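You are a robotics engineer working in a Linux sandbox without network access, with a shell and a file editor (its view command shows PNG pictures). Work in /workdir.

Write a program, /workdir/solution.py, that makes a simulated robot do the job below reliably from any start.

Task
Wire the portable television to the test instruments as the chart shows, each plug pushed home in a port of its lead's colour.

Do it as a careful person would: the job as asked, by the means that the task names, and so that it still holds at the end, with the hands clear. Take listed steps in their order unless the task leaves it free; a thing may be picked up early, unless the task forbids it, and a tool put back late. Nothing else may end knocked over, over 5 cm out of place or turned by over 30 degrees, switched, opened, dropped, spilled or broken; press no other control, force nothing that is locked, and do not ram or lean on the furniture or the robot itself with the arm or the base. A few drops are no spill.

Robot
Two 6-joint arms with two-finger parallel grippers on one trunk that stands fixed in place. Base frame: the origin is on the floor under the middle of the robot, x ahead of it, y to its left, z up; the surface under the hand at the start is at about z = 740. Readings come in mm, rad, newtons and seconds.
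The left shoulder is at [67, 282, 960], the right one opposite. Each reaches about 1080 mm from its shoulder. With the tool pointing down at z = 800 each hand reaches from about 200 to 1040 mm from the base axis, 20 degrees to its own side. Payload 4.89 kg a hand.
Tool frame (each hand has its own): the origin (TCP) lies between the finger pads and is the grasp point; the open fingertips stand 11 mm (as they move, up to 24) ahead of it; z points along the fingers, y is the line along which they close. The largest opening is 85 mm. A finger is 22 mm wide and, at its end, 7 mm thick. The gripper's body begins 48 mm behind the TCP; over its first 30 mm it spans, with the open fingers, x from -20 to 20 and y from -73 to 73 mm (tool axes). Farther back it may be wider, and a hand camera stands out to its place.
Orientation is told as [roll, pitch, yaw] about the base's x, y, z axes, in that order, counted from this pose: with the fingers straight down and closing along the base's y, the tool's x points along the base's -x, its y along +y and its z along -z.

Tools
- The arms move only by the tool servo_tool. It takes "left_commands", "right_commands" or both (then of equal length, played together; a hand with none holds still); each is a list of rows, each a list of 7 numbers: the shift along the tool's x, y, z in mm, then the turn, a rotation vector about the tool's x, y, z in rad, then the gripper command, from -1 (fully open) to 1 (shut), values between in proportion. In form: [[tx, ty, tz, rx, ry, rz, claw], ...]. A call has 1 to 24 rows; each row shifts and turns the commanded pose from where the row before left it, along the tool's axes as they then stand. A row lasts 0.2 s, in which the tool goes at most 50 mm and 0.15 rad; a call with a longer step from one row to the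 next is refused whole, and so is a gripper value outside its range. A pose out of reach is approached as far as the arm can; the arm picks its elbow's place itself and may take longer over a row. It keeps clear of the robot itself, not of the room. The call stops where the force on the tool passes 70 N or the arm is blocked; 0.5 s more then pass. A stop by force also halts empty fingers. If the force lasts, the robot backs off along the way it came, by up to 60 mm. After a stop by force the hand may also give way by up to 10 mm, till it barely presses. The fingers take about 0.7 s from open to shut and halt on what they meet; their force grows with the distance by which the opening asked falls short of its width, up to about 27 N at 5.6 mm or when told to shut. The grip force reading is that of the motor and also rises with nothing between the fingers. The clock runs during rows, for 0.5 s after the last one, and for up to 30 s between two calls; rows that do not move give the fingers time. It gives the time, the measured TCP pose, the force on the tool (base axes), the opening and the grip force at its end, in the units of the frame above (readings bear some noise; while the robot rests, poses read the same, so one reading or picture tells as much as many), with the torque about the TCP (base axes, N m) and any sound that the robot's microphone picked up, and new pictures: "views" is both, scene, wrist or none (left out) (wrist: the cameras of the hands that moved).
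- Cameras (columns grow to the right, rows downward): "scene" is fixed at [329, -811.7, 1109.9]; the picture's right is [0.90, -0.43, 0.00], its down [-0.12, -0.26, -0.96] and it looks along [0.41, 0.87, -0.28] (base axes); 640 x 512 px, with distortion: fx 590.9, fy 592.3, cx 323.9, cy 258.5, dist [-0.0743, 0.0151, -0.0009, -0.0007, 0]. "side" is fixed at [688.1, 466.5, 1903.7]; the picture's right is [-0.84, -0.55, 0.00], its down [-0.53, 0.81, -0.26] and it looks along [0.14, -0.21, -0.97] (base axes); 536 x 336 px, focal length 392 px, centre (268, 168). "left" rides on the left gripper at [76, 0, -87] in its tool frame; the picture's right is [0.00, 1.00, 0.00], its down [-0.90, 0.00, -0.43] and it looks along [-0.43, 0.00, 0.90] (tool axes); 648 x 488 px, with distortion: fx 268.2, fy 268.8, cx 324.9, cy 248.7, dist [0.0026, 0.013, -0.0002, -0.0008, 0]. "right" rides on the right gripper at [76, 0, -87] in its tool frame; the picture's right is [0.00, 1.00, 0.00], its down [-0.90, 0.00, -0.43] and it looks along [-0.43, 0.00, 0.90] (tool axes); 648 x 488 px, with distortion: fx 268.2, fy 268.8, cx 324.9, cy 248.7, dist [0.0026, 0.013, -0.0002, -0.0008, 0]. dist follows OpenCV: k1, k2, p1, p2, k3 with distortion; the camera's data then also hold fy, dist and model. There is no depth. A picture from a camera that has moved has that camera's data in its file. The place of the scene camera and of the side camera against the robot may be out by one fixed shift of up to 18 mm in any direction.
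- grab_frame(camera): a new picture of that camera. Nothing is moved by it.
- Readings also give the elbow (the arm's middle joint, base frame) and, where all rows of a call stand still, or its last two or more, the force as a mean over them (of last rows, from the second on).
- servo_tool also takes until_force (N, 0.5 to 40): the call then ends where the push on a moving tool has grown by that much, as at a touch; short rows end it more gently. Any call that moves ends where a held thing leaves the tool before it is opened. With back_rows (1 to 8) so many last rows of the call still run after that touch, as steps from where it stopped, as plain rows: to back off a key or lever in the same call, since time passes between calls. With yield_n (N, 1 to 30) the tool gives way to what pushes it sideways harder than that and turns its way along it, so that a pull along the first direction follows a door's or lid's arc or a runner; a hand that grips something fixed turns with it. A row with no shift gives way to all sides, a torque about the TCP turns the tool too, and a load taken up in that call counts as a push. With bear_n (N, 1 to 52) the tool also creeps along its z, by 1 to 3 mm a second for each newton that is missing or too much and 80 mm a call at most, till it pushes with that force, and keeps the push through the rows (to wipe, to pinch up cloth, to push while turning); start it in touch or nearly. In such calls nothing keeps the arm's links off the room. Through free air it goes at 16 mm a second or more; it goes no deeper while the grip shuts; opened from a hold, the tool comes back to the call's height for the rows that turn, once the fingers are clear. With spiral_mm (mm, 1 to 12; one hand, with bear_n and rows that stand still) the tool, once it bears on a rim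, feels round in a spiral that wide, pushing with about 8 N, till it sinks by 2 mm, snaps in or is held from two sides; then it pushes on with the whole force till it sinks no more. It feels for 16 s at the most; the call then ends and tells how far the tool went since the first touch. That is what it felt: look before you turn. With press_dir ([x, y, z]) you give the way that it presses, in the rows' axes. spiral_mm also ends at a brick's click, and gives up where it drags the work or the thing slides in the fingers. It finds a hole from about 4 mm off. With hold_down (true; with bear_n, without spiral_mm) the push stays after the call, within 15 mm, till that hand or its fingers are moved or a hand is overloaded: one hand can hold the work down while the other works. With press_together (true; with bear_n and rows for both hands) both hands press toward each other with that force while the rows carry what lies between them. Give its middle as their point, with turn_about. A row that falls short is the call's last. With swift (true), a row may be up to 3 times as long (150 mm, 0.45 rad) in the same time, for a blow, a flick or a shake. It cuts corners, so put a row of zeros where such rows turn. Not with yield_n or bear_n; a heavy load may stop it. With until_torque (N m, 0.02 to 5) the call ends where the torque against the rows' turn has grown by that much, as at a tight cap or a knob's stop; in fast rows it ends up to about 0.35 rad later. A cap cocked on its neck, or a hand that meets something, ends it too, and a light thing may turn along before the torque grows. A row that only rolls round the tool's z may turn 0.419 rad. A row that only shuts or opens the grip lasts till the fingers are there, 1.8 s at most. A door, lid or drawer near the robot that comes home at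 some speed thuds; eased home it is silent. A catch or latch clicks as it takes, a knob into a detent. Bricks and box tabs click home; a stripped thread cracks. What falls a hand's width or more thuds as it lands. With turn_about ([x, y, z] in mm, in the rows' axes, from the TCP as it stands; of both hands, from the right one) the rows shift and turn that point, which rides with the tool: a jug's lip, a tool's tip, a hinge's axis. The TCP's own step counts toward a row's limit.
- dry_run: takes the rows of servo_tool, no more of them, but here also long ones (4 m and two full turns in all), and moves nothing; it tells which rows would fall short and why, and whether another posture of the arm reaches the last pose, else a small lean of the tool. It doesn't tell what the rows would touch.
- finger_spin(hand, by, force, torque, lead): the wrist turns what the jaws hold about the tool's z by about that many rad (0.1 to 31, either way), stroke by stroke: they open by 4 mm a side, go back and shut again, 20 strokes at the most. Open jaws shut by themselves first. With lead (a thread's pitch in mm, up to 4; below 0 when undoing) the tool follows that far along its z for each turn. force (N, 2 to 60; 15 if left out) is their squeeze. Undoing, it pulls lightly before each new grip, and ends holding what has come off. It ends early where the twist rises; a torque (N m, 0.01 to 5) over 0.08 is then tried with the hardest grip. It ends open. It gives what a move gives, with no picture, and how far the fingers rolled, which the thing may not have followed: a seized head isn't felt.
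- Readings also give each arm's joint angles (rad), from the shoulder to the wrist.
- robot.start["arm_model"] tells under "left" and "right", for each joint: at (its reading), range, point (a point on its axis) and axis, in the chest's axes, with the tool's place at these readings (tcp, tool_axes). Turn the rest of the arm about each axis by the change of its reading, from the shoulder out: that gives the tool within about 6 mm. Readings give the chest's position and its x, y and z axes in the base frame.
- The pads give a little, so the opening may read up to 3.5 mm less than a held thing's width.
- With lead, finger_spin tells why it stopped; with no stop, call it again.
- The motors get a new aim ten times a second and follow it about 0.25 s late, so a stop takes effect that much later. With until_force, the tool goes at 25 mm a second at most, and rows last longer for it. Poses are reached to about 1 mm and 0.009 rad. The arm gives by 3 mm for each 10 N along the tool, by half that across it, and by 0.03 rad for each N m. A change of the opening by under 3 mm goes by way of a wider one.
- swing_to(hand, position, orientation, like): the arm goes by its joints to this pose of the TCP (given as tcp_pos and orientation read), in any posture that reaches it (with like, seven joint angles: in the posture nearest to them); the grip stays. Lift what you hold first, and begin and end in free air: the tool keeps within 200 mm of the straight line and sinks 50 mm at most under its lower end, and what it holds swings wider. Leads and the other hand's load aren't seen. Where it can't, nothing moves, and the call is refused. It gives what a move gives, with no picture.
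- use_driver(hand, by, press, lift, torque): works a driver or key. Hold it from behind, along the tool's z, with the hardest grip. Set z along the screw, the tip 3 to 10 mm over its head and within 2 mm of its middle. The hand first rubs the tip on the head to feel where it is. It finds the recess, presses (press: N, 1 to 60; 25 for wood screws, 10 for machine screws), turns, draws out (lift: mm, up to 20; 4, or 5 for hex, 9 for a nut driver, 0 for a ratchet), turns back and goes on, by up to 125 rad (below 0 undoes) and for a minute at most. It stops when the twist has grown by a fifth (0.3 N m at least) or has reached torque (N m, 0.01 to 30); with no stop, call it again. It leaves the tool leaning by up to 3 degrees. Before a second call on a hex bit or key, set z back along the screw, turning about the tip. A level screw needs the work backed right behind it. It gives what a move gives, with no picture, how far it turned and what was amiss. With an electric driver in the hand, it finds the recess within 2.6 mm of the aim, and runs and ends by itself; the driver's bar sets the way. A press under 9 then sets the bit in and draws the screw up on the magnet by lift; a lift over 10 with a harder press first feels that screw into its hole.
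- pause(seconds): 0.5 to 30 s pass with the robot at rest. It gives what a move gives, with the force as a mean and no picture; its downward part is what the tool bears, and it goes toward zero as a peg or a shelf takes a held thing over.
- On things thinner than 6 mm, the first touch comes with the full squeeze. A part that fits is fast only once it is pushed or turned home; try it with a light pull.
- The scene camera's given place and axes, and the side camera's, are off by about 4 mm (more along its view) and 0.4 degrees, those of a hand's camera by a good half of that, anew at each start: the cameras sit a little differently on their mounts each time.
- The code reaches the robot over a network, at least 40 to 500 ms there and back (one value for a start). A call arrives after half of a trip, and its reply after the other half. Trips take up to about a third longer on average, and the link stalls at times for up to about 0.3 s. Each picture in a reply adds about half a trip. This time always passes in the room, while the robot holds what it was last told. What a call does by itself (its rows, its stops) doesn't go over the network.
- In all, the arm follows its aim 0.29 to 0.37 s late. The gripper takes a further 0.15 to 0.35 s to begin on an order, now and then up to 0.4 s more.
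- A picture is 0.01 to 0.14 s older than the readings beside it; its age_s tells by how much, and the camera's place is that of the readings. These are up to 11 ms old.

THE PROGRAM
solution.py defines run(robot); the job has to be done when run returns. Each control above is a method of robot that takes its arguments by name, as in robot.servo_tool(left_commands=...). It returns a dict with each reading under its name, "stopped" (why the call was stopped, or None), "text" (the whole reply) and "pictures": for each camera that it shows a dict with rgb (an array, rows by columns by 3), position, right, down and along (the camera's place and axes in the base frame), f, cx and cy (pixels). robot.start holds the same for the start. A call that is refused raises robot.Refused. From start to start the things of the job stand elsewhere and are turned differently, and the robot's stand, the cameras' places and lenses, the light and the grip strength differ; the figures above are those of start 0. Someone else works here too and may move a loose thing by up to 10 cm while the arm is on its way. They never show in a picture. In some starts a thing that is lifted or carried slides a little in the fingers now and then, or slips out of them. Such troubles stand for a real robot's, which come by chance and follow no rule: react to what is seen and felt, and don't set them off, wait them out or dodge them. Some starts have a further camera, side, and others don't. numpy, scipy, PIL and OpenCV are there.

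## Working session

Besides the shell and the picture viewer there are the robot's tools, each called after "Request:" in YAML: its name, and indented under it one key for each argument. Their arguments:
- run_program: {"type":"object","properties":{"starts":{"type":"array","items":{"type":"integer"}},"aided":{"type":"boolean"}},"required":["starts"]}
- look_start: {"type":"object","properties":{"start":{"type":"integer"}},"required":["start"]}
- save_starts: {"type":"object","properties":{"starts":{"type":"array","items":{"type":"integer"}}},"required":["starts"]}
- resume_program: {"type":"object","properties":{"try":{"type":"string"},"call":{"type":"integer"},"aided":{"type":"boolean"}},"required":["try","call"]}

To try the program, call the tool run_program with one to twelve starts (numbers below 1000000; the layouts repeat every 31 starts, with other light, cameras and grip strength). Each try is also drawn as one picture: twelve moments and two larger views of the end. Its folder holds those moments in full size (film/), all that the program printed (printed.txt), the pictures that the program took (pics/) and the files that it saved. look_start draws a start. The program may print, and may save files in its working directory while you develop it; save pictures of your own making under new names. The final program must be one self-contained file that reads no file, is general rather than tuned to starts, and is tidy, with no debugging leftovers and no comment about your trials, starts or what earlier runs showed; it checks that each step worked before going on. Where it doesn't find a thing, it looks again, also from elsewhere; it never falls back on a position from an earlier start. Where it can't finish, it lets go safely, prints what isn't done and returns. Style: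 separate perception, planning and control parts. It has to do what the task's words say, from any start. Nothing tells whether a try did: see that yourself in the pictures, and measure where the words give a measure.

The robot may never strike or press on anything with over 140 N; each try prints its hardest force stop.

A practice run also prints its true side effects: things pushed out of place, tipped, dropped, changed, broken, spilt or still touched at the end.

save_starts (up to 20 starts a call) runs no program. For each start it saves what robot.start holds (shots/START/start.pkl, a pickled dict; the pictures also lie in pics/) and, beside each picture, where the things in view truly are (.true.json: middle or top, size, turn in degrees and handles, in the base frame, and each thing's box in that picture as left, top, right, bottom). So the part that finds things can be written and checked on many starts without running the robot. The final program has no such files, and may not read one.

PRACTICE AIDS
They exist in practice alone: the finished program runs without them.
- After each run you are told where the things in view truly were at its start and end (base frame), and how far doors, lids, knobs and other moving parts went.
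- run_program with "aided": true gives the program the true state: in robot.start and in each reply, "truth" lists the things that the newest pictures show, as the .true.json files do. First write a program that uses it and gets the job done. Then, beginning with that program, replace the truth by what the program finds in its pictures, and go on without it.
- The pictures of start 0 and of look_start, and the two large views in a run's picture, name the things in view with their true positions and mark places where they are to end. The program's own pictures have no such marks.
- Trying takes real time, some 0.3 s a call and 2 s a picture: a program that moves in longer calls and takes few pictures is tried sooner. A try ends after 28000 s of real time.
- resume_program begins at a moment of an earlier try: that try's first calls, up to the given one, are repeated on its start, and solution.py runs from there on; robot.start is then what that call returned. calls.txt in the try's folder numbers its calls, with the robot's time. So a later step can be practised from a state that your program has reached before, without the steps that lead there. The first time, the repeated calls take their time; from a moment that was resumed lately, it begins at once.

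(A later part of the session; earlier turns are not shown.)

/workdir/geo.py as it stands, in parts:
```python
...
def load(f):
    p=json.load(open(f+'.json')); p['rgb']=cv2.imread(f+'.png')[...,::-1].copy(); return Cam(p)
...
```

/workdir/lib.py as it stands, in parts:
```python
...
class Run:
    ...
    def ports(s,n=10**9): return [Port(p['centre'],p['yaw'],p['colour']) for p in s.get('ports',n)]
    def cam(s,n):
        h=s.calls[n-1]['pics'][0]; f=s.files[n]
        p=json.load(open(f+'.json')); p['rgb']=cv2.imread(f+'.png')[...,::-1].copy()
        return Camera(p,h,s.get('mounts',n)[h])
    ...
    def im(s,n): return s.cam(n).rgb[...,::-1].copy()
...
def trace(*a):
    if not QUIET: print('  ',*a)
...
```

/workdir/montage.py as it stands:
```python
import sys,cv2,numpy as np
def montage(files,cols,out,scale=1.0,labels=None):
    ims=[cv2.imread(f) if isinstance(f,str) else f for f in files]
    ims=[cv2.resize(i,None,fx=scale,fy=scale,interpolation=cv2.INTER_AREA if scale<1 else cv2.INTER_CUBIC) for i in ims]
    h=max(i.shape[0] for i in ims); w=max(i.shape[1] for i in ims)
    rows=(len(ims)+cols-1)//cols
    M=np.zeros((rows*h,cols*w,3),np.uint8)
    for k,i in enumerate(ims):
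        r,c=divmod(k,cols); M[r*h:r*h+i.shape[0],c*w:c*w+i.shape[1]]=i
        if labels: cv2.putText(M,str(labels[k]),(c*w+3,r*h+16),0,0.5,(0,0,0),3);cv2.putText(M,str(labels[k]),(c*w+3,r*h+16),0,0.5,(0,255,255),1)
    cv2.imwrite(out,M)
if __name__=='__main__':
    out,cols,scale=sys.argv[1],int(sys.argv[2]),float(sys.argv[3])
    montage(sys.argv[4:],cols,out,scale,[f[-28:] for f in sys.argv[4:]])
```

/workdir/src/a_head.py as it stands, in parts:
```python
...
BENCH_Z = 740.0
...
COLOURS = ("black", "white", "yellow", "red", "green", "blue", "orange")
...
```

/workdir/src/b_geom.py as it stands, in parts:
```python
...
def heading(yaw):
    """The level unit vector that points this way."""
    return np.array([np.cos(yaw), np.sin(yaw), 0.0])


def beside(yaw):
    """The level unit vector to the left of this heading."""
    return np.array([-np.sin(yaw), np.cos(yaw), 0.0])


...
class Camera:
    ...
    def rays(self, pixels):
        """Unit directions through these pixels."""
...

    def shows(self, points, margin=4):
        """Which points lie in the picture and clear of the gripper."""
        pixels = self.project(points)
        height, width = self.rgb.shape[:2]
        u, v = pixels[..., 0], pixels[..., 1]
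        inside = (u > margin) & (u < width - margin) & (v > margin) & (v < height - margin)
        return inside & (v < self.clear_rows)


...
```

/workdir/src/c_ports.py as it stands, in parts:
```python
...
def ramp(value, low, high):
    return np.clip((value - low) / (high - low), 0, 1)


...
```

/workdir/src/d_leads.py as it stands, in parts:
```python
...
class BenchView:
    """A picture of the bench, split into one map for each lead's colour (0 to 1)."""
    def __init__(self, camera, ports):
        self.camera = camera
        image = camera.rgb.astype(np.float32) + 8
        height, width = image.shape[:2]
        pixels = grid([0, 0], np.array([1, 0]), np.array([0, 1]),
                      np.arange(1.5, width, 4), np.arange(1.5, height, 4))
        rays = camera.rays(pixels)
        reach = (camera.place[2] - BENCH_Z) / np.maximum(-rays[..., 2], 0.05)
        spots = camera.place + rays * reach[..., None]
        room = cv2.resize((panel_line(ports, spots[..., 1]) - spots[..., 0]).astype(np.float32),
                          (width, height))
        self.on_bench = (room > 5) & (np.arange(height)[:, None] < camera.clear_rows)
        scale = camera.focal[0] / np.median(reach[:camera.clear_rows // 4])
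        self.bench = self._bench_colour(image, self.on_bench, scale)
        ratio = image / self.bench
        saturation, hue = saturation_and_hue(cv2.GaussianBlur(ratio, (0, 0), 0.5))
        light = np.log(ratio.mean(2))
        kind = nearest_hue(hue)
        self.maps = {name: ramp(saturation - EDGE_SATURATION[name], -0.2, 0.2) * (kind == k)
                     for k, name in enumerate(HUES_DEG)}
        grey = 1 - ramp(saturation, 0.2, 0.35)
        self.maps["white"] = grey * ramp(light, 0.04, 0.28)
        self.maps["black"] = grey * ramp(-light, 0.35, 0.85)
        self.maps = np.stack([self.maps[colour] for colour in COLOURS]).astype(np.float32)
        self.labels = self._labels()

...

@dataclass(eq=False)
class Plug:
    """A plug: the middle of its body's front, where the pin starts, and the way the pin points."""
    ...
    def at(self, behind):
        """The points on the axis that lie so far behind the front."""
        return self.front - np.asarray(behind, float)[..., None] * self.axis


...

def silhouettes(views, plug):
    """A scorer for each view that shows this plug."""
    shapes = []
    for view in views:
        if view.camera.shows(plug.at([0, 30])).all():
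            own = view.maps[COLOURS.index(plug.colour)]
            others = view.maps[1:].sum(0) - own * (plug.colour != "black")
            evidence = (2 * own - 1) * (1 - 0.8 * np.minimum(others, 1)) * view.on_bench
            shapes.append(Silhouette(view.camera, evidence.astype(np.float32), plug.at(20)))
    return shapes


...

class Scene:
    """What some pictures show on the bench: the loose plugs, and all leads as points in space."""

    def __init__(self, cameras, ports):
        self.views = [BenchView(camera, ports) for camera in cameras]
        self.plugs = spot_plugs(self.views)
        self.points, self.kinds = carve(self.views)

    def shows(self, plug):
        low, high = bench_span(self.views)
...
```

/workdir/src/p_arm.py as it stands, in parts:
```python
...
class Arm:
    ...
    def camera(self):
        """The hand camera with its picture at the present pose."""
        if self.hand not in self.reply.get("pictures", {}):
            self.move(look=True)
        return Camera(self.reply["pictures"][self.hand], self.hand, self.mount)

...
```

View /workdir/v/a.png

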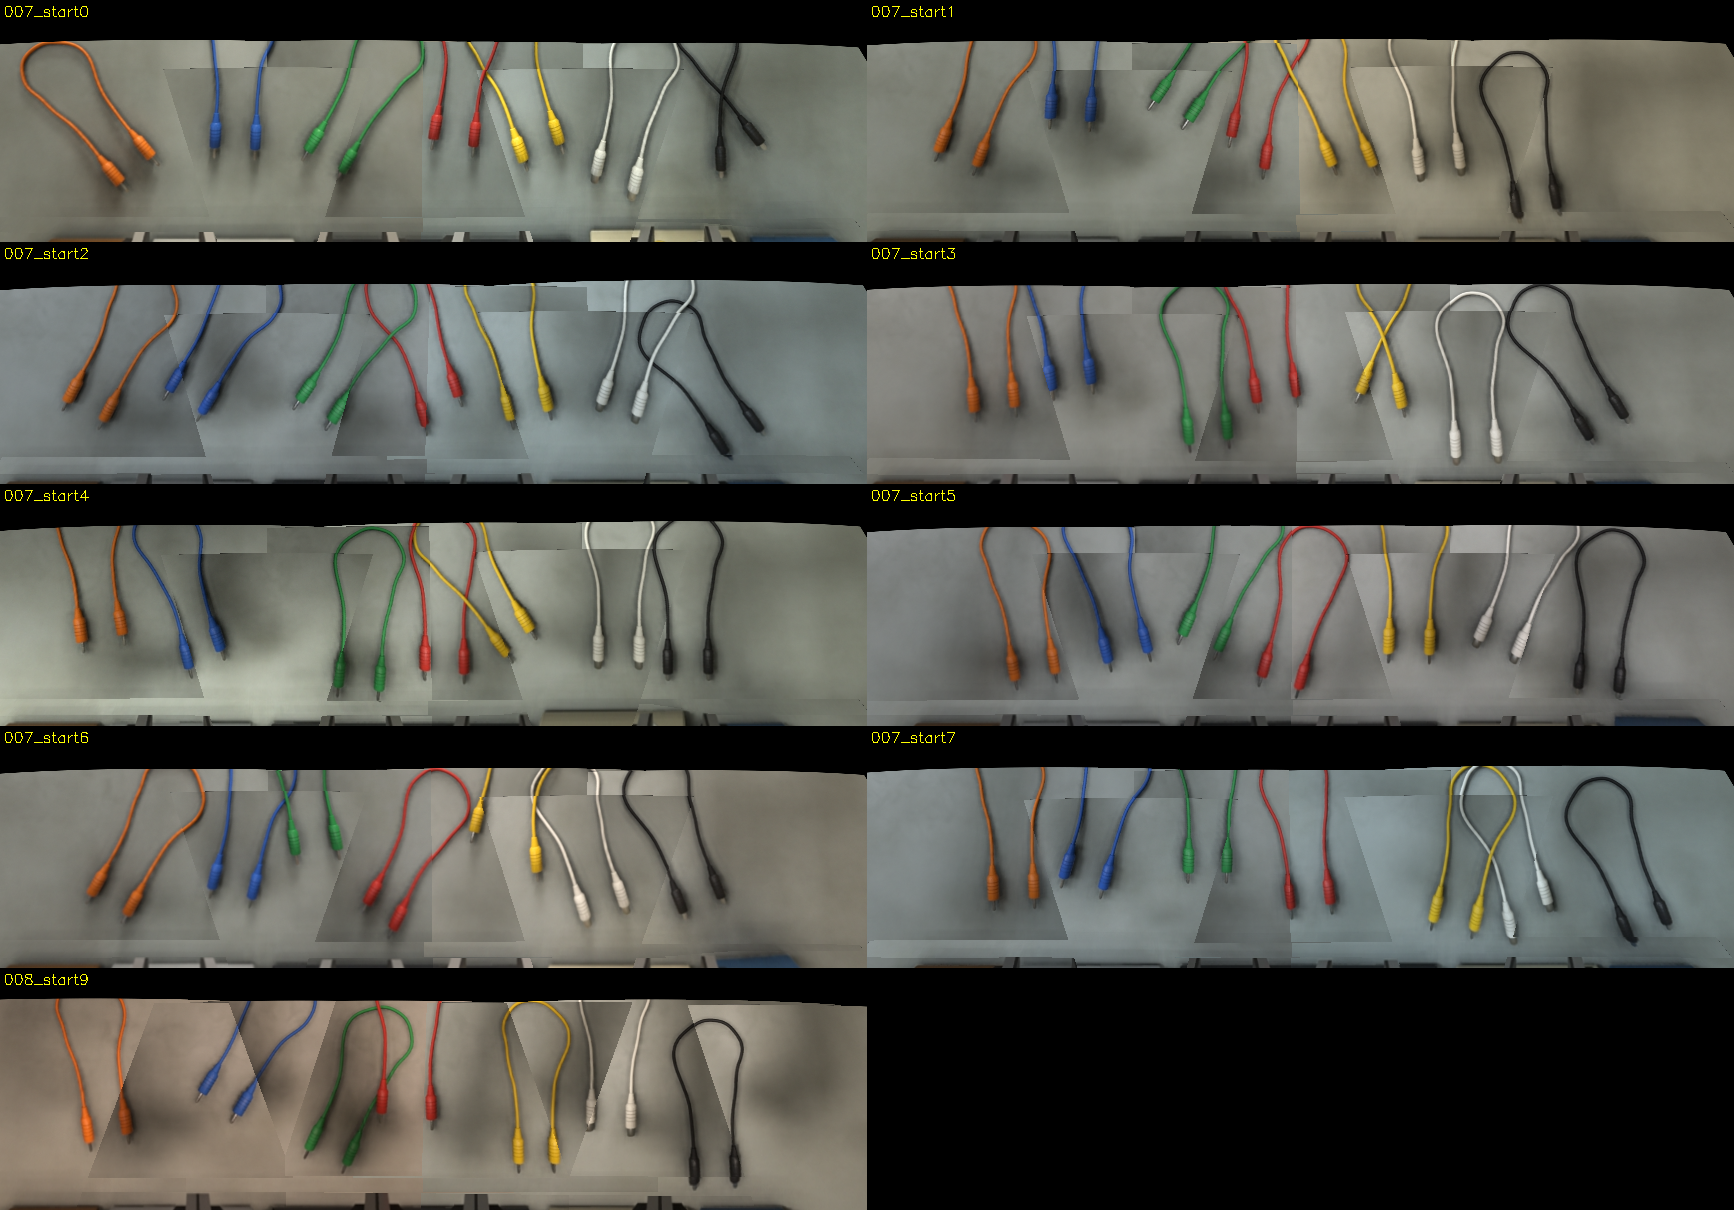

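```bash
cd /workdir && python3 - <<'E'
import re
s=open('src/d_leads.py').read()
s=s.replace('''@dataclass(eq=False)
class Plug:''','''def crossings(views):
    """Pairs of colours, upper and lower, of leads that cross: the upper one cuts the lower one's line."""
    disc = cv2.getStructuringElement(cv2.MORPH_ELLIPSE, (15, 15))
    cuts = np.zeros((len(COLOURS), len(COLOURS)))
    for view, lower in product(views, range(len(COLOURS))):
        line = (view.labels == lower).astype(np.uint8)
        line = cv2.morphologyEx(line, cv2.MORPH_OPEN, np.ones((2, 2), np.uint8))
        gaps = (cv2.morphologyEx(line, cv2.MORPH_CLOSE, disc) > line) & (view.labels >= 0)
        cuts[:, lower] += np.bincount(view.labels[gaps], minlength=len(COLOURS))
    trace("cuts", cuts.astype(int).tolist())  # dev
    return {(COLOURS[upper], COLOURS[lower]) for upper, lower in np.argwhere(cuts > 2 * cuts.T + 10)}


@dataclass(eq=False)
class Plug:''')
open('src/d_leads.py','w').write(s)
E
cat > t10.py <<'E'
from lib import *
import lib
for d in sys.argv[1:]:
    r=Run(d); P=r.ports(30)
    ks=[c['n'] for c in r.calls if c['tag']=='bench' and c['pics']]
    V=[BenchView(r.cam(k),P) for k in ks]
    got=[]
    lib.trace=lambda *a: got.append(a)
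    res=lib.crossings(V); c=np.array(got[0][1]); np.fill_diagonal(c,0)
    print(d,sorted(res),[(COLOURS[i][:3],COLOURS[j][:3],int(c[i,j])) for i,j in np.argwhere(c>0)])
E
python3 t10.py 007_start{0,1,2,3,4,5,6,7} 008_start{0,1,3,6,7,9}
```

```text
007_start0 [('blue', 'black'), ('green', 'black'), ('red', 'black'), ('red', 'orange')] [('bla', 'red', 2), ('bla', 'gre', 3), ('yel', 'bla', 1), ('yel', 'red', 2), ('red', 'bla', 97), ('red', 'ora', 27), ('gre', 'bla', 76), ('blu', 'bla', 13), ('ora', 'yel', 3), ('ora', 'red', 7)]
007_start1 [('orange', 'black'), ('red', 'black'), ('yellow', 'black')] [('bla', 'red', 1), ('bla', 'gre', 1), ('whi', 'bla', 5), ('whi', 'gre', 1), ('yel', 'bla', 153), ('yel', 'ora', 28), ('red', 'bla', 89), ('red', 'yel', 7), ('red', 'gre', 3), ('red', 'ora', 7), ('gre', 'bla', 4), ('blu', 'bla', 5), ('ora', 'bla', 66), ('ora', 'yel', 12), ('ora', 'red', 1), ('ora', 'gre', 3)]
007_start2 [('green', 'red'), ('orange', 'black'), ('red', 'black'), ('white', 'black'), ('yellow', 'black')] [('bla', 'red', 3), ('bla', 'ora', 4), ('whi', 'bla', 108), ('yel', 'bla', 16), ('red', 'bla', 134), ('gre', 'bla', 7), ('gre', 'red', 50), ('ora', 'bla', 143)]
007_start3 [('orange', 'black'), ('red', 'black'), ('red', 'green')] [('bla', 'yel', 5), ('bla', 'gre', 4), ('whi', 'bla', 6), ('yel', 'bla', 3), ('red', 'bla', 73), ('red', 'gre', 114), ('gre', 'bla', 5), ('blu', 'bla', 5), ('ora', 'bla', 38)]
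007_start4 [('green', 'black'), ('orange', 'black'), ('red', 'black'), ('yellow', 'black'), ('yellow', 'orange')] [('bla', 'whi', 1), ('bla', 'yel', 3), ('bla', 'red', 1), ('bla', 'gre', 2), ('whi', 'bla', 5), ('yel', 'bla', 66), ('yel', 'ora', 57), ('red', 'bla', 77), ('red', 'ora', 1), ('gre', 'bla', 64), ('blu', 'bla', 7), ('ora', 'bla', 17), ('ora', 'yel', 5), ('ora', 'red', 5)]
007_start5 [('blue', 'black'), ('green', 'black'), ('red', 'black'), ('yellow', 'black')] [('bla', 'yel', 1), ('bla', 'red', 1), ('yel', 'bla', 16), ('red', 'bla', 28), ('gre', 'bla', 61), ('blu', 'bla', 40), ('ora', 'bla', 2)]
007_start6 [('green', 'black'), ('green', 'blue'), ('red', 'black'), ('yellow', 'black')] [('bla', 'whi', 5), ('bla', 'yel', 2), ('bla', 'red', 4), ('bla', 'blu', 1), ('bla', 'ora', 4), ('yel', 'bla', 75), ('yel', 'ora', 1), ('red', 'bla', 49), ('gre', 'bla', 39), ('gre', 'blu', 20), ('blu', 'gre', 1), ('ora', 'red', 3)]
007_start7 [('red', 'black'), ('white', 'black'), ('yellow', 'black')] [('bla', 'gre', 2), ('bla', 'ora', 1), ('whi', 'bla', 93), ('yel', 'bla', 13), ('yel', 'whi', 3), ('red', 'bla', 83), ('gre', 'bla', 13), ('ora', 'bla', 7)]
008_start0 [('blue', 'black'), ('green', 'black'), ('orange', 'black'), ('red', 'black'), ('red', 'orange')] [('bla', 'red', 2), ('bla', 'gre', 1), ('bla', 'blu', 1), ('whi', 'bla', 10), ('yel', 'bla', 4), ('yel', 'red', 3), ('yel', 'ora', 2), ('red', 'bla', 155), ('red', 'yel', 5), ('red', 'ora', 60), ('gre', 'bla', 63), ('blu', 'bla', 52), ('ora', 'bla', 19), ('ora', 'yel', 8), ('ora', 'red', 7)]
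008_start1 [('blue', 'black'), ('green', 'black'), ('red', 'black'), ('white', 'black'), ('yellow', 'black'), ('yellow', 'orange')] [('bla', 'red', 2), ('bla', 'gre', 5), ('bla', 'blu', 2), ('whi', 'bla', 14), ('yel', 'bla', 15), ('yel', 'ora', 28), ('red', 'bla', 51), ('red', 'gre', 3), ('red', 'ora', 1), ('gre', 'bla', 53), ('blu', 'bla', 24), ('ora', 'yel', 3), ('ora', 'red', 5), ('ora', 'gre', 1)]
008_start3 [('blue', 'black'), ('green', 'black'), ('red', 'black'), ('white', 'black')] [('bla', 'whi', 2), ('bla', 'yel', 21), ('bla', 'red', 1), ('bla', 'gre', 5), ('bla', 'blu', 1), ('whi', 'bla', 28), ('yel', 'bla', 19), ('red', 'bla', 20), ('gre', 'bla', 52), ('blu', 'bla', 66), ('ora', 'bla', 3)]
008_start6 [('green', 'black'), ('green', 'blue'), ('white', 'black'), ('yellow', 'black')] [('bla', 'yel', 1), ('bla', 'red', 1), ('bla', 'blu', 3), ('bla', 'ora', 5), ('whi', 'bla', 20), ('yel', 'bla', 86), ('yel', 'ora', 4), ('gre', 'bla', 170), ('gre', 'blu', 60), ('blu', 'gre', 1), ('ora', 'red', 6)]
008_start7 [('green', 'black'), ('orange', 'black'), ('red', 'black'), ('white', 'black'), ('white', 'yellow'), ('yellow', 'black')] [('bla', 'yel', 3), ('bla', 'red', 2), ('bla', 'gre', 1), ('bla', 'ora', 5), ('whi', 'bla', 119), ('whi', 'yel', 44), ('yel', 'bla', 82), ('yel', 'whi', 7), ('red', 'bla', 50), ('gre', 'bla', 63), ('blu', 'bla', 1), ('ora', 'bla', 85)]
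008_start9 [('blue', 'black'), ('orange', 'black'), ('red', 'black'), ('red', 'green'), ('white', 'black')] [('bla', 'yel', 3), ('bla', 'gre', 7), ('bla', 'blu', 4), ('whi', 'bla', 36), ('yel', 'bla', 15), ('red', 'bla', 20), ('red', 'gre', 87), ('gre', 'bla', 21), ('blu', 'bla', 19), ('ora', 'bla', 17), ('ora', 'gre', 6)]
```

```bash
cd /workdir && python3 - <<'E'
import re
s=open('src/d_leads.py').read()
a=s.index('def crossings(views):'); b=s.index('@dataclass(eq=False)\nclass Plug:')
s=s[:a]+'''def crossings(views):
    """The pairs of colours, upper and lower, of leads that cross.

    Where the lines of two leads run through one pixel, that pixel has the upper one's colour.
    """
    angles, reach = np.radians(np.arange(0, 360, 7.5)), np.arange(8, 21, 3)
    du, dv = [np.round(np.outer(f(angles), reach)).astype(int) for f in (np.cos, np.sin)]
    votes = np.zeros((len(COLOURS), len(COLOURS)))
    for view in views:
        near = ndimage.maximum_filter(view.maps, (1, 19, 19)) > 0.8
        v, u = np.nonzero((near.sum(0) > 1) & (view.labels >= 0))
        maps = np.pad(view.maps * view.on_bench, ((0, 0), (20, 20), (20, 20)))
        arms = maps[:, 20 + v[:, None, None] + dv, 20 + u[:, None, None] + du].mean(-1)
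        lines = ramp(np.minimum(*np.split(arms, 2, -1)).max(-1), 0.55, 0.85)
        votes += (lines * view.maps[:, v, u]) @ lines.T
    trace("cuts", votes.astype(int).tolist())  # dev
    return {(COLOURS[upper], COLOURS[lower]) for upper, lower in np.argwhere(votes > 1.5 * votes.T + 5)}


'''+s[b:]
open('src/d_leads.py','w').write(s)
E
time python3 t10.py 007_start{0,1,2,3,4,5,6,7} 008_start{0,1,3,6,7,9}
```

```text
007_start0 [('red', 'yellow')] [('red', 'yel', 49)]
007_start1 [('yellow', 'red')] [('yel', 'red', 35)]
007_start2 [('green', 'red'), ('white', 'black')] [('whi', 'bla', 50), ('gre', 'red', 52)]
007_start3 [] []
007_start4 [('yellow', 'black'), ('yellow', 'red')] [('yel', 'bla', 5), ('yel', 'red', 50)]
007_start5 [] []
007_start6 [('green', 'black'), ('green', 'blue'), ('yellow', 'white')] [('yel', 'whi', 9), ('gre', 'bla', 5), ('gre', 'blu', 86)]
007_start7 [('yellow', 'white')] [('yel', 'whi', 27)]
008_start0 [('red', 'yellow')] [('red', 'yel', 89)]
008_start1 [('red', 'green'), ('yellow', 'red')] [('yel', 'red', 55), ('red', 'gre', 46)]
008_start3 [] []
008_start6 [('green', 'black'), ('green', 'blue'), ('yellow', 'white')] [('yel', 'whi', 11), ('gre', 'bla', 9), ('gre', 'blu', 145)]
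008_start7 [('white', 'yellow')] [('whi', 'yel', 83), ('yel', 'whi', 19)]
008_start9 [('red', 'green')] [('red', 'gre', 23)]
real	0m15.307s
user	0m15.240s
sys	0m0.511s
```

```bash
cd /workdir && python3 - <<'E'
s=open('src/b_geom.py').read()
s=s.replace('''    def shows(self, points, margin=4):''','''    def clear(self, pixels):
        """Which pixels the shut gripper leaves free."""
        across, down = np.moveaxis((pixels - self.centre) / self.focal, -1, 0)
        return (down < 0.08) | ((down < 0.26) & (np.abs(across) > 0.09))

    def shows(self, points, margin=4):''')
s=s.replace("return inside & (v < self.clear_rows)","return inside & self.clear(pixels)")
open('src/b_geom.py','w').write(s)
s=open('src/d_leads.py').read()
s=s.replace('''        self.on_bench = (room > 5) & (np.arange(height)[:, None] < camera.clear_rows)
''','''        self.on_bench = (room > 5) & camera.clear(np.dstack(np.mgrid[:height, :width][::-1]))
''')
a=s.index('def crossings(views):'); b=s.index('@dataclass(eq=False)\nclass Plug:')
s=s[:a]+'''def crossings(views):
    """Where leads cross on the bench: a list of the upper colour, the lower one and the place.

    Where the lines of two leads run through one pixel, that pixel has the upper one's colour.
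    """
    angles, reach = np.radians(np.arange(0, 360, 7.5)), np.arange(8, 21, 3)
    du, dv = [np.round(np.outer(f(angles), reach)).astype(int) for f in (np.cos, np.sin)]
    votes, places = [], []
    for view in views:
        near = ndimage.maximum_filter(view.maps, (1, 19, 19)) > 0.8
        v, u = np.nonzero((near.sum(0) > 1) & (view.labels >= 0))
        maps = np.pad(view.maps * view.on_bench, ((0, 0), (20, 20), (20, 20)))
        arms = maps[:, 20 + v[:, None, None] + dv, 20 + u[:, None, None] + du].mean(-1)
        lines = ramp(np.minimum(*np.split(arms, 2, -1)).max(-1), 0.55, 0.85)
        for k in np.flatnonzero((lines > 0).sum(0) > 1):
            ray = view.camera.rays([u[k], v[k]])
            places.append(view.camera.place + ray * (BENCH_Z + 5 - view.camera.place[2]) / ray[2])
            votes.append(np.outer(lines[:, k] * view.maps[:, v[k], u[k]], lines[:, k]))
    found, votes, places = [], np.array(votes), np.array(places)
    while len(places):
        near = np.linalg.norm(places - places[0], axis=1) < 25
        total = votes[near].sum(0)
        found += [(COLOURS[upper], COLOURS[lower], places[near].mean(0))
                  for upper, lower in np.argwhere(total > 1.5 * total.T + 10)]
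        votes, places = votes[~near], places[~near]
    return found


'''+s[b:]
s=s.replace('''class Scene:
''','''def plug_gap(views, port):
    """How far the plug in this port stands out from home. None if no plug shows there."""
    shapes = silhouettes(views, Plug(port.colour, port.centre, port.yaw), 20)
    way, side = heading(port.yaw), beside(port.yaw)

    def score(gap, aside):
        return sum(shape.score(port.centre - gap * way + aside * side, way) for shape in shapes)

    gap, aside = max(product(np.arange(-8, 15, 0.5), np.arange(-4, 4.1, 1.0)), key=lambda at: score(*at))
    trace("gap", port.colour, gap, aside, round(score(gap, aside) / max(len(shapes), 1)), len(shapes))  # dev
    return gap if score(gap, aside) > 40 * len(shapes) else None


class Scene:
''')
s=s.replace('''def silhouettes(views, plug):
    """A scorer for each view that shows this plug."""''','''def silhouettes(views, plug, start=0):
    """A scorer for each view that shows this plug, from so far behind its front on."""''')
s=s.replace("plug.at([0, 30])).all()","plug.at([start, 30])).all()")
open('src/d_leads.py','w').write(s)
E
cat > t11.py <<'E'
from lib import *
import lib
for d in sys.argv[1:]:
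    r=Run(d); P=r.ports()
    ks=[c['n'] for c in r.calls if c['pics']][-12:]
    V=[BenchView(r.cam(k),P) for k in ks]
    got=[]
    lib.trace=lambda *a: got.append(a)
    t=time.time()
    for p in P: lib.plug_gap([v for v in V if abs(v.camera.place[1]-p.centre[1])<130 and v.camera.place[0]>700],p)
    print(d,' '.join(f'{g[1][:3]}:{g[2]}/{g[3]:.0f}/{g[4]}/{g[5]}' for g in got),'%.1fs'%(time.time()-t))
E
time python3 t11.py 008_start{0,1,3,6,7,9}
```

```text
008_start0 ora:0.5/1/116/2 blu:1.0/1/121/3 gre:0.0/0/100/2 ora:0.0/0/109/3 blu:0.5/0/109/3 gre:-8.0/-4/0/0 red:-0.5/1/99/3 yel:0.5/1/108/3 whi:0.5/1/122/2 bla:-1.0/2/81/1 red:-1.5/0/129/1 yel:-0.5/0/102/2 whi:-0.5/-1/103/2 bla:-1.5/-1/87/1 1.9s
008_start1 ora:-1.5/0/102/1 blu:-1.0/1/97/2 gre:-1.5/0/105/1 ora:-0.5/-1/103/2 blu:0.0/-1/101/3 gre:-0.5/0/99/3 red:-8.0/-4/0/0 yel:-1.0/1/95/3 whi:-0.5/0/90/3 bla:-1.0/1/92/3 red:-1.5/-1/88/2 yel:-1.5/0/98/1 whi:-2.0/-1/79/2 bla:-1.5/-2/88/2 1.9s
008_start3 ora:-1.0/0/111/2 blu:0.0/1/115/2 gre:-1.5/1/107/1 ora:-1.0/0/105/3 blu:-0.5/0/108/3 gre:-0.5/0/101/3 red:-8.0/-4/0/0 yel:-0.5/1/95/3 whi:0.5/0/110/3 bla:-1.5/1/88/3 red:-1.0/-1/90/2 yel:-1.0/0/105/1 whi:-2.5/-1/77/2 bla:-2.5/-1/94/2 2.1s
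008_start6 ora:-1.5/1/96/1 blu:0.5/2/93/2 gre:-0.5/1/102/1 ora:4.5/-1/160/3 blu:0.0/-1/106/3 gre:-0.5/0/98/3 red:-8.0/-4/0/0 yel:0.0/0/99/3 whi:1.0/1/128/3 bla:-2.5/1/83/3 red:-1.5/0/86/2 yel:-0.5/-1/105/1 whi:0.5/-1/94/2 bla:-2.5/0/88/2 2.0s
008_start7 ora:-0.5/1/105/2 blu:-1.5/0/119/1 gre:-0.5/0/99/2 ora:-1.0/0/99/3 blu:0.0/-1/104/2 gre:1.0/-1/100/1 red:-1.0/0/93/3 yel:0.5/0/117/3 whi:1.0/0/117/2 bla:-3.0/1/50/1 red:-8.0/-4/-66/1 yel:-8.0/0/-64/2 whi:-1.5/0/75/2 bla:-2.0/0/66/1 1.9s
008_start9 ora:-1.5/2/95/1 blu:-1.0/0/89/2 gre:-1.5/1/105/1 ora:0.5/-1/116/3 blu:-1.0/-1/96/3 gre:-1.0/0/90/3 red:-8.0/-4/0/0 yel:-1.0/1/92/3 whi:-2.0/1/81/3 bla:-1.0/1/103/3 red:-2.0/-1/88/2 yel:-1.5/0/106/1 whi:-2.0/-1/81/2 bla:-2.0/0/87/2 2.1s
real	0m18.745s
user	0m18.703s
sys	0m0.488s
```

```bash
cd /workdir && python3 - <<'E'
from lib import *
r=Run('008_start7')
print(r.calls[134]['text']); print(r.calls[134]['kw'])
for d in sorted(glob.glob('runs/00[78]*')):
    r=Run(d)
    m=max(r.calls,key=lambda c:c['left_tcp_pos'][1]); e=max(r.calls,key=lambda c:c['left_elbow'][1]); k=min(r.calls,key=lambda c:c['right_tcp_pos'][1])
    print(d,m['left_tcp_pos'],m['left_elbow'],m['tag'],'blocked' in (m['stopped'] or ''),e['left_elbow'],k['right_tcp_pos'],[ (c['n'],c['tag']) for c in r.calls if 'blocked' in (c['stopped'] or '')])
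E
ls runs/008_start7 runs/008_start7/film
```

```text
time_s: 304.3
left_tcp_pos: [803.2, 556.1, 873.0]
left_orientation: [0.0, -0.096, -0.002]
left_ft_force: [0.4, -0.2, 0.0]
left_wrist_torque: [-0.01, 0.0, -0.01]
left_opening: 0.0
left_grip_force: 35.0
left_joint angles: [-0.37, 0.696, 0.0, 1.353, 2.14, 1.536, -0.372]
left_elbow: [317.6, 513.2, 1284.9]
right_tcp_pos: [501.1, -400.4, 1021.6]
right_orientation: [-0.003, 0.002, 0.003]
right_ft_force: [0.2, -0.1, -0.3]
right_wrist_torque: [0.0, -0.04, -0.01]
right_opening: 0.2
right_grip_force: 35.4
right_joint angles: [-0.262, -0.124, 0.0, 2.002, 1.876, 1.574, -0.265]
right_elbow: [11.9, -398.9, 1382.7]
left joints allow a turn about the tool's z of: [2.618, -3.316]
the left forearm leant on something, up to 71 N
chest position: [0.1, 0.1, 959.9]
chest axes: [[1.0, 0.0001, 0.0], [-0.0001, 1.0, -0.0001], [0.0, 0.0001, 1.0]]
stops so far: 1
stopped in row 4 (left hand): the arm was blocked; the commanded pose is now the measured one
{'left_commands': [[-22.566507124589112, 23.638306557268248, 12.662021612870369, 0.0, 0.11121337414672339, 0.0, 0.9764705882352941], [-23.832380051208002, 23.638306557268248, 10.0792706196287, 0.0, 0.11121337414672339, 0.0, 0.9764705882352941], [-24.803787913994125, 23.63830655726824, 7.371983467597203, 0.0, 0.11121337414672339, 0.0, 0.9764705882352941], [0.0, 0.0, 0.0, 0.0, 0.0, 0.0, 0.9764705882352941]], 'views': 'wrist'}
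runs/007_start0 [804.7, 465.0, 868.7] [324.2, 478.6, 1288.8] local black False [358.1, 483.8, 1255.3] [500.2, -400.9, 1019.7] []
runs/007_start1 [500.3, 400.5, 1021.1] [13.2, 400.0, 1385.6] scan False [308.2, 469.8, 1301.4] [814.5, -427.6, 866.5] []
runs/007_start2 [816.4, 463.4, 867.9] [334.4, 480.6, 1279.8] local black False [334.4, 480.6, 1279.8] [816.9, -433.4, 869.0] []
runs/007_start3 [815.6, 462.9, 868.4] [332.6, 478.5, 1280.5] local black False [332.6, 478.5, 1280.5] [500.2, -401.3, 1019.2] []
runs/007_start4 [802.3, 409.0, 867.8] [323.8, 460.8, 1289.2] local black False [309.0, 473.6, 1302.5] [818.4, -423.7, 869.8] []
runs/007_start5 [809.5, 462.5, 869.1] [328.0, 480.6, 1284.3] local black False [356.2, 484.1, 1257.8] [499.7, -401.3, 1022.5] []
runs/007_start6 [808.9, 420.4, 865.2] [329.6, 465.3, 1286.4] local black False [310.9, 467.7, 1299.2] [814.3, -405.9, 868.4] []
runs/007_start7 [817.0, 513.8, 867.5] [335.3, 498.3, 1275.5] local black False [335.3, 498.3, 1275.5] [500.4, -404.1, 1019.9] []
runs/008_start0 [815.3, 536.2, 870.8] [329.9, 506.8, 1273.5] local black False [329.9, 506.8, 1273.5] [501.5, -402.1, 1020.8] []
runs/008_start1 [825.6, 435.3, 871.6] [338.7, 468.5, 1273.3] local black False [370.4, 471.4, 1246.8] [824.5, -434.5, 872.1] []
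runs/008_start3 [824.4, 487.2, 872.4] [337.2, 489.3, 1271.7] local black False [337.2, 489.3, 1271.7] [826.4, -404.7, 872.4] []
runs/008_start6 [816.7, 423.7, 873.5] [337.7, 465.5, 1278.7] local black False [309.6, 470.3, 1303.5] [824.6, -414.8, 868.4] []
runs/008_start7 [803.1, 556.5, 872.9] [313.6, 511.2, 1285.8] local yellow True [319.2, 515.0, 1285.1] [500.6, -400.9, 1021.0] [(135, 'local yellow'), (163, 'local yellow'), (191, 'local yellow'), (219, 'local yellow'), (247, 'local yellow')]
runs/008_start9 [824.1, 447.6, 873.3] [340.6, 474.1, 1273.7] local black False [311.5, 474.2, 1299.6] [826.8, -422.0, 872.6] []
runs/008_start7:
calls.pkl
calls.txt
film
film.png
kept.pkl
log.txt
pics
printed.txt
solution.py

runs/008_start7/film:
00_0s.png
01_35s.png
02_92s.png
03_137s.png
04_197s.png
05_283s.png
06_446s.png
07_613s.png
08_758s.png
09_889s.png
10_1098s.png
11_1244s.png
```

```bash
cd /workdir && ls runs/008_start7/pics | head -5; ls shots | tr '\n' ' '; python3 - <<'E'
from lib import *
r=Run('008_start7')
ims=[cv2.imread(f) for f in sorted(glob.glob('runs/008_start7/pics/000_*.png'))]
ims+= [cv2.imread('start0/pics/000_side.png'),r.im(135),r.im(134)]
ims=[cv2.resize(i,(620,470)) for i in ims]
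montage(ims,3,'v/a.png',1.0,['']*len(ims))
E
```

```text
000_left.json
000_left.png
000_right.json
000_right.png
000_scene.json
0 1 10 11 12 13 14 15 2 3 4 5 6 7 8 9 
```

View /workdir/v/a.png

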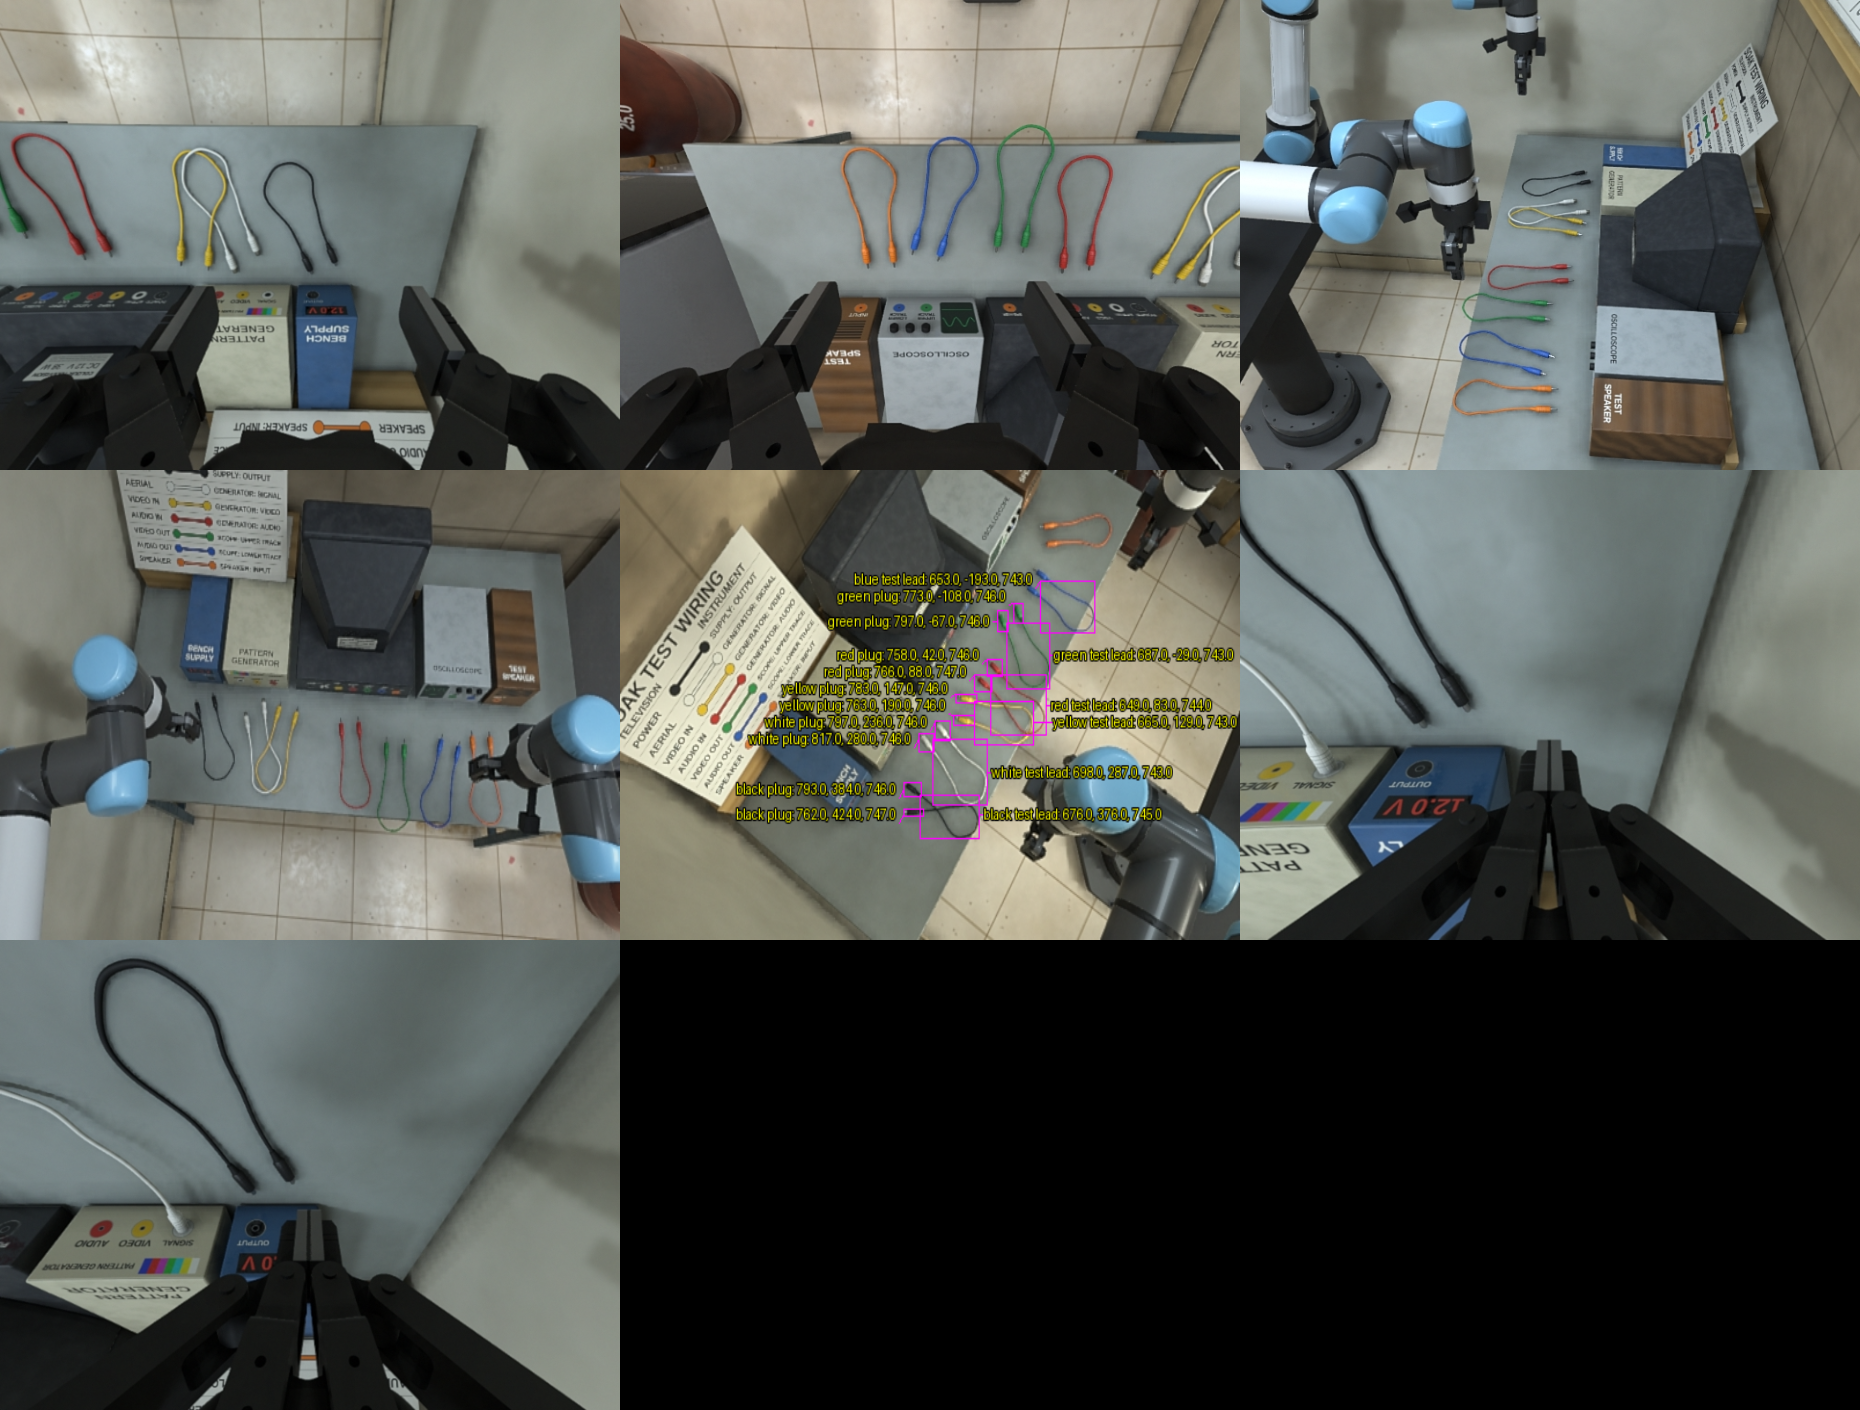

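```bash
cd /workdir && python3 - <<'E'
from lib import *
s=pickle.load(open('shots/0/start.pkl','rb'))
for h in ('left','right'):
    m=s['arm_model'][h]
    print(h, {k:(v if k not in('joints',) else None) for k,v in m.items()} if isinstance(m,dict) else None)
    for j in (m['joints'] if isinstance(m,dict) and 'joints' in m else []): print('  ',j)
for d in sorted(glob.glob('runs/00[678]*')):
    try:
        P=Run(d).ports(30); print(d[5:],len(P),round(P[0].centre[1]),round(P[-1].centre[1]),np.round([p.centre[0] for p in P]).min(),end=' | ')
    except Exception as e: pass
E
```

```text
left {'at': [-0.05393, -0.01466, 0.0, 1.64113, 1.62665, 1.5708, -0.05428], 'range': [[-2.96706, 2.96706], [-1.65806, 1.95477], [0.0, 0.0], [0.03491, 2.86234], [-1.15192, 4.76475], [-2.96706, 2.96706], [-3.05433, 3.05433]], 'point': [[60.0, 420.0, 0.0], [67.5, 282.2, 0.0], [67.5, 282.2, 0.0], [54.1, 412.7, 425.0], [445.0, 433.8, 403.1], [451.8, 307.0, 403.1], [551.7, 312.4, 303.1]], 'axis': [[0.0, 0.0, -1.0], [-0.054, 0.9985, 0.0], [0.0, 0.0, 0.0], [-0.054, 0.9985, 0.0], [0.054, -0.9985, 0.0], [0.9985, 0.054, 0.0001], [-0.0001, 0.0, 1.0]], 'slides': [False, False, False, False, False, False, False], 'tcp': [551.7, 312.4, 161.1], 'tool_axes': [[-1.0, 0.0004, -0.0001], [0.0004, 1.0, 0.0], [0.0001, 0.0, -1.0]]}
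right {'at': [0.16668, 0.17837, 0.0, 1.56713, 1.7455, 1.5708, 0.16703], 'range': [[-2.96706, 2.96706], [-1.65806, 1.95477], [0.0, 0.0], [0.03491, 2.86234], [-1.15192, 4.76475], [-2.96706, 2.96706], [-3.05433, 3.05433]], 'point': [[60.0, -420.0, 0.0], [37.1, -283.9, 0.0], [37.1, -283.9, 0.0], [133.2, -400.6, 418.3], [513.9, -336.5, 350.1], [492.8, -211.3, 350.1], [591.4, -194.7, 250.2]], 'axis': [[0.0, 0.0, 1.0], [-0.1659, 0.9861, 0.0], [0.0, 0.0, 0.0], [-0.1659, 0.9861, 0.0], [0.1659, -0.9861, 0.0], [-0.9861, -0.1659, -0.0001], [0.0001, 0.0, -1.0]], 'slides': [False, False, False, False, False, False, False], 'tcp': [591.4, -194.7, 108.1], 'tool_axes': [[-1.0, 0.0004, -0.0001], [0.0004, 1.0, 0.0], [0.0001, 0.0, -1.0]]}
007_start0 14 -340 446 874.0 | 007_start1 14 -391 387 884.0 | 007_start2 14 -390 388 885.0 | 007_start3 14 -391 388 885.0 | 007_start4 14 -391 388 870.0 | 007_start5 14 -341 445 878.0 | 007_start6 14 -389 393 877.0 | 007_start7 14 -341 437 884.0 | 008_start0 14 -340 446 874.0 | 008_start1 14 -390 388 884.0 | 008_start3 14 -391 388 884.0 | 008_start6 14 -389 394 877.0 | 008_start7 14 -341 437 884.0 | 008_start9 14 -389 388 885.0 | 
```

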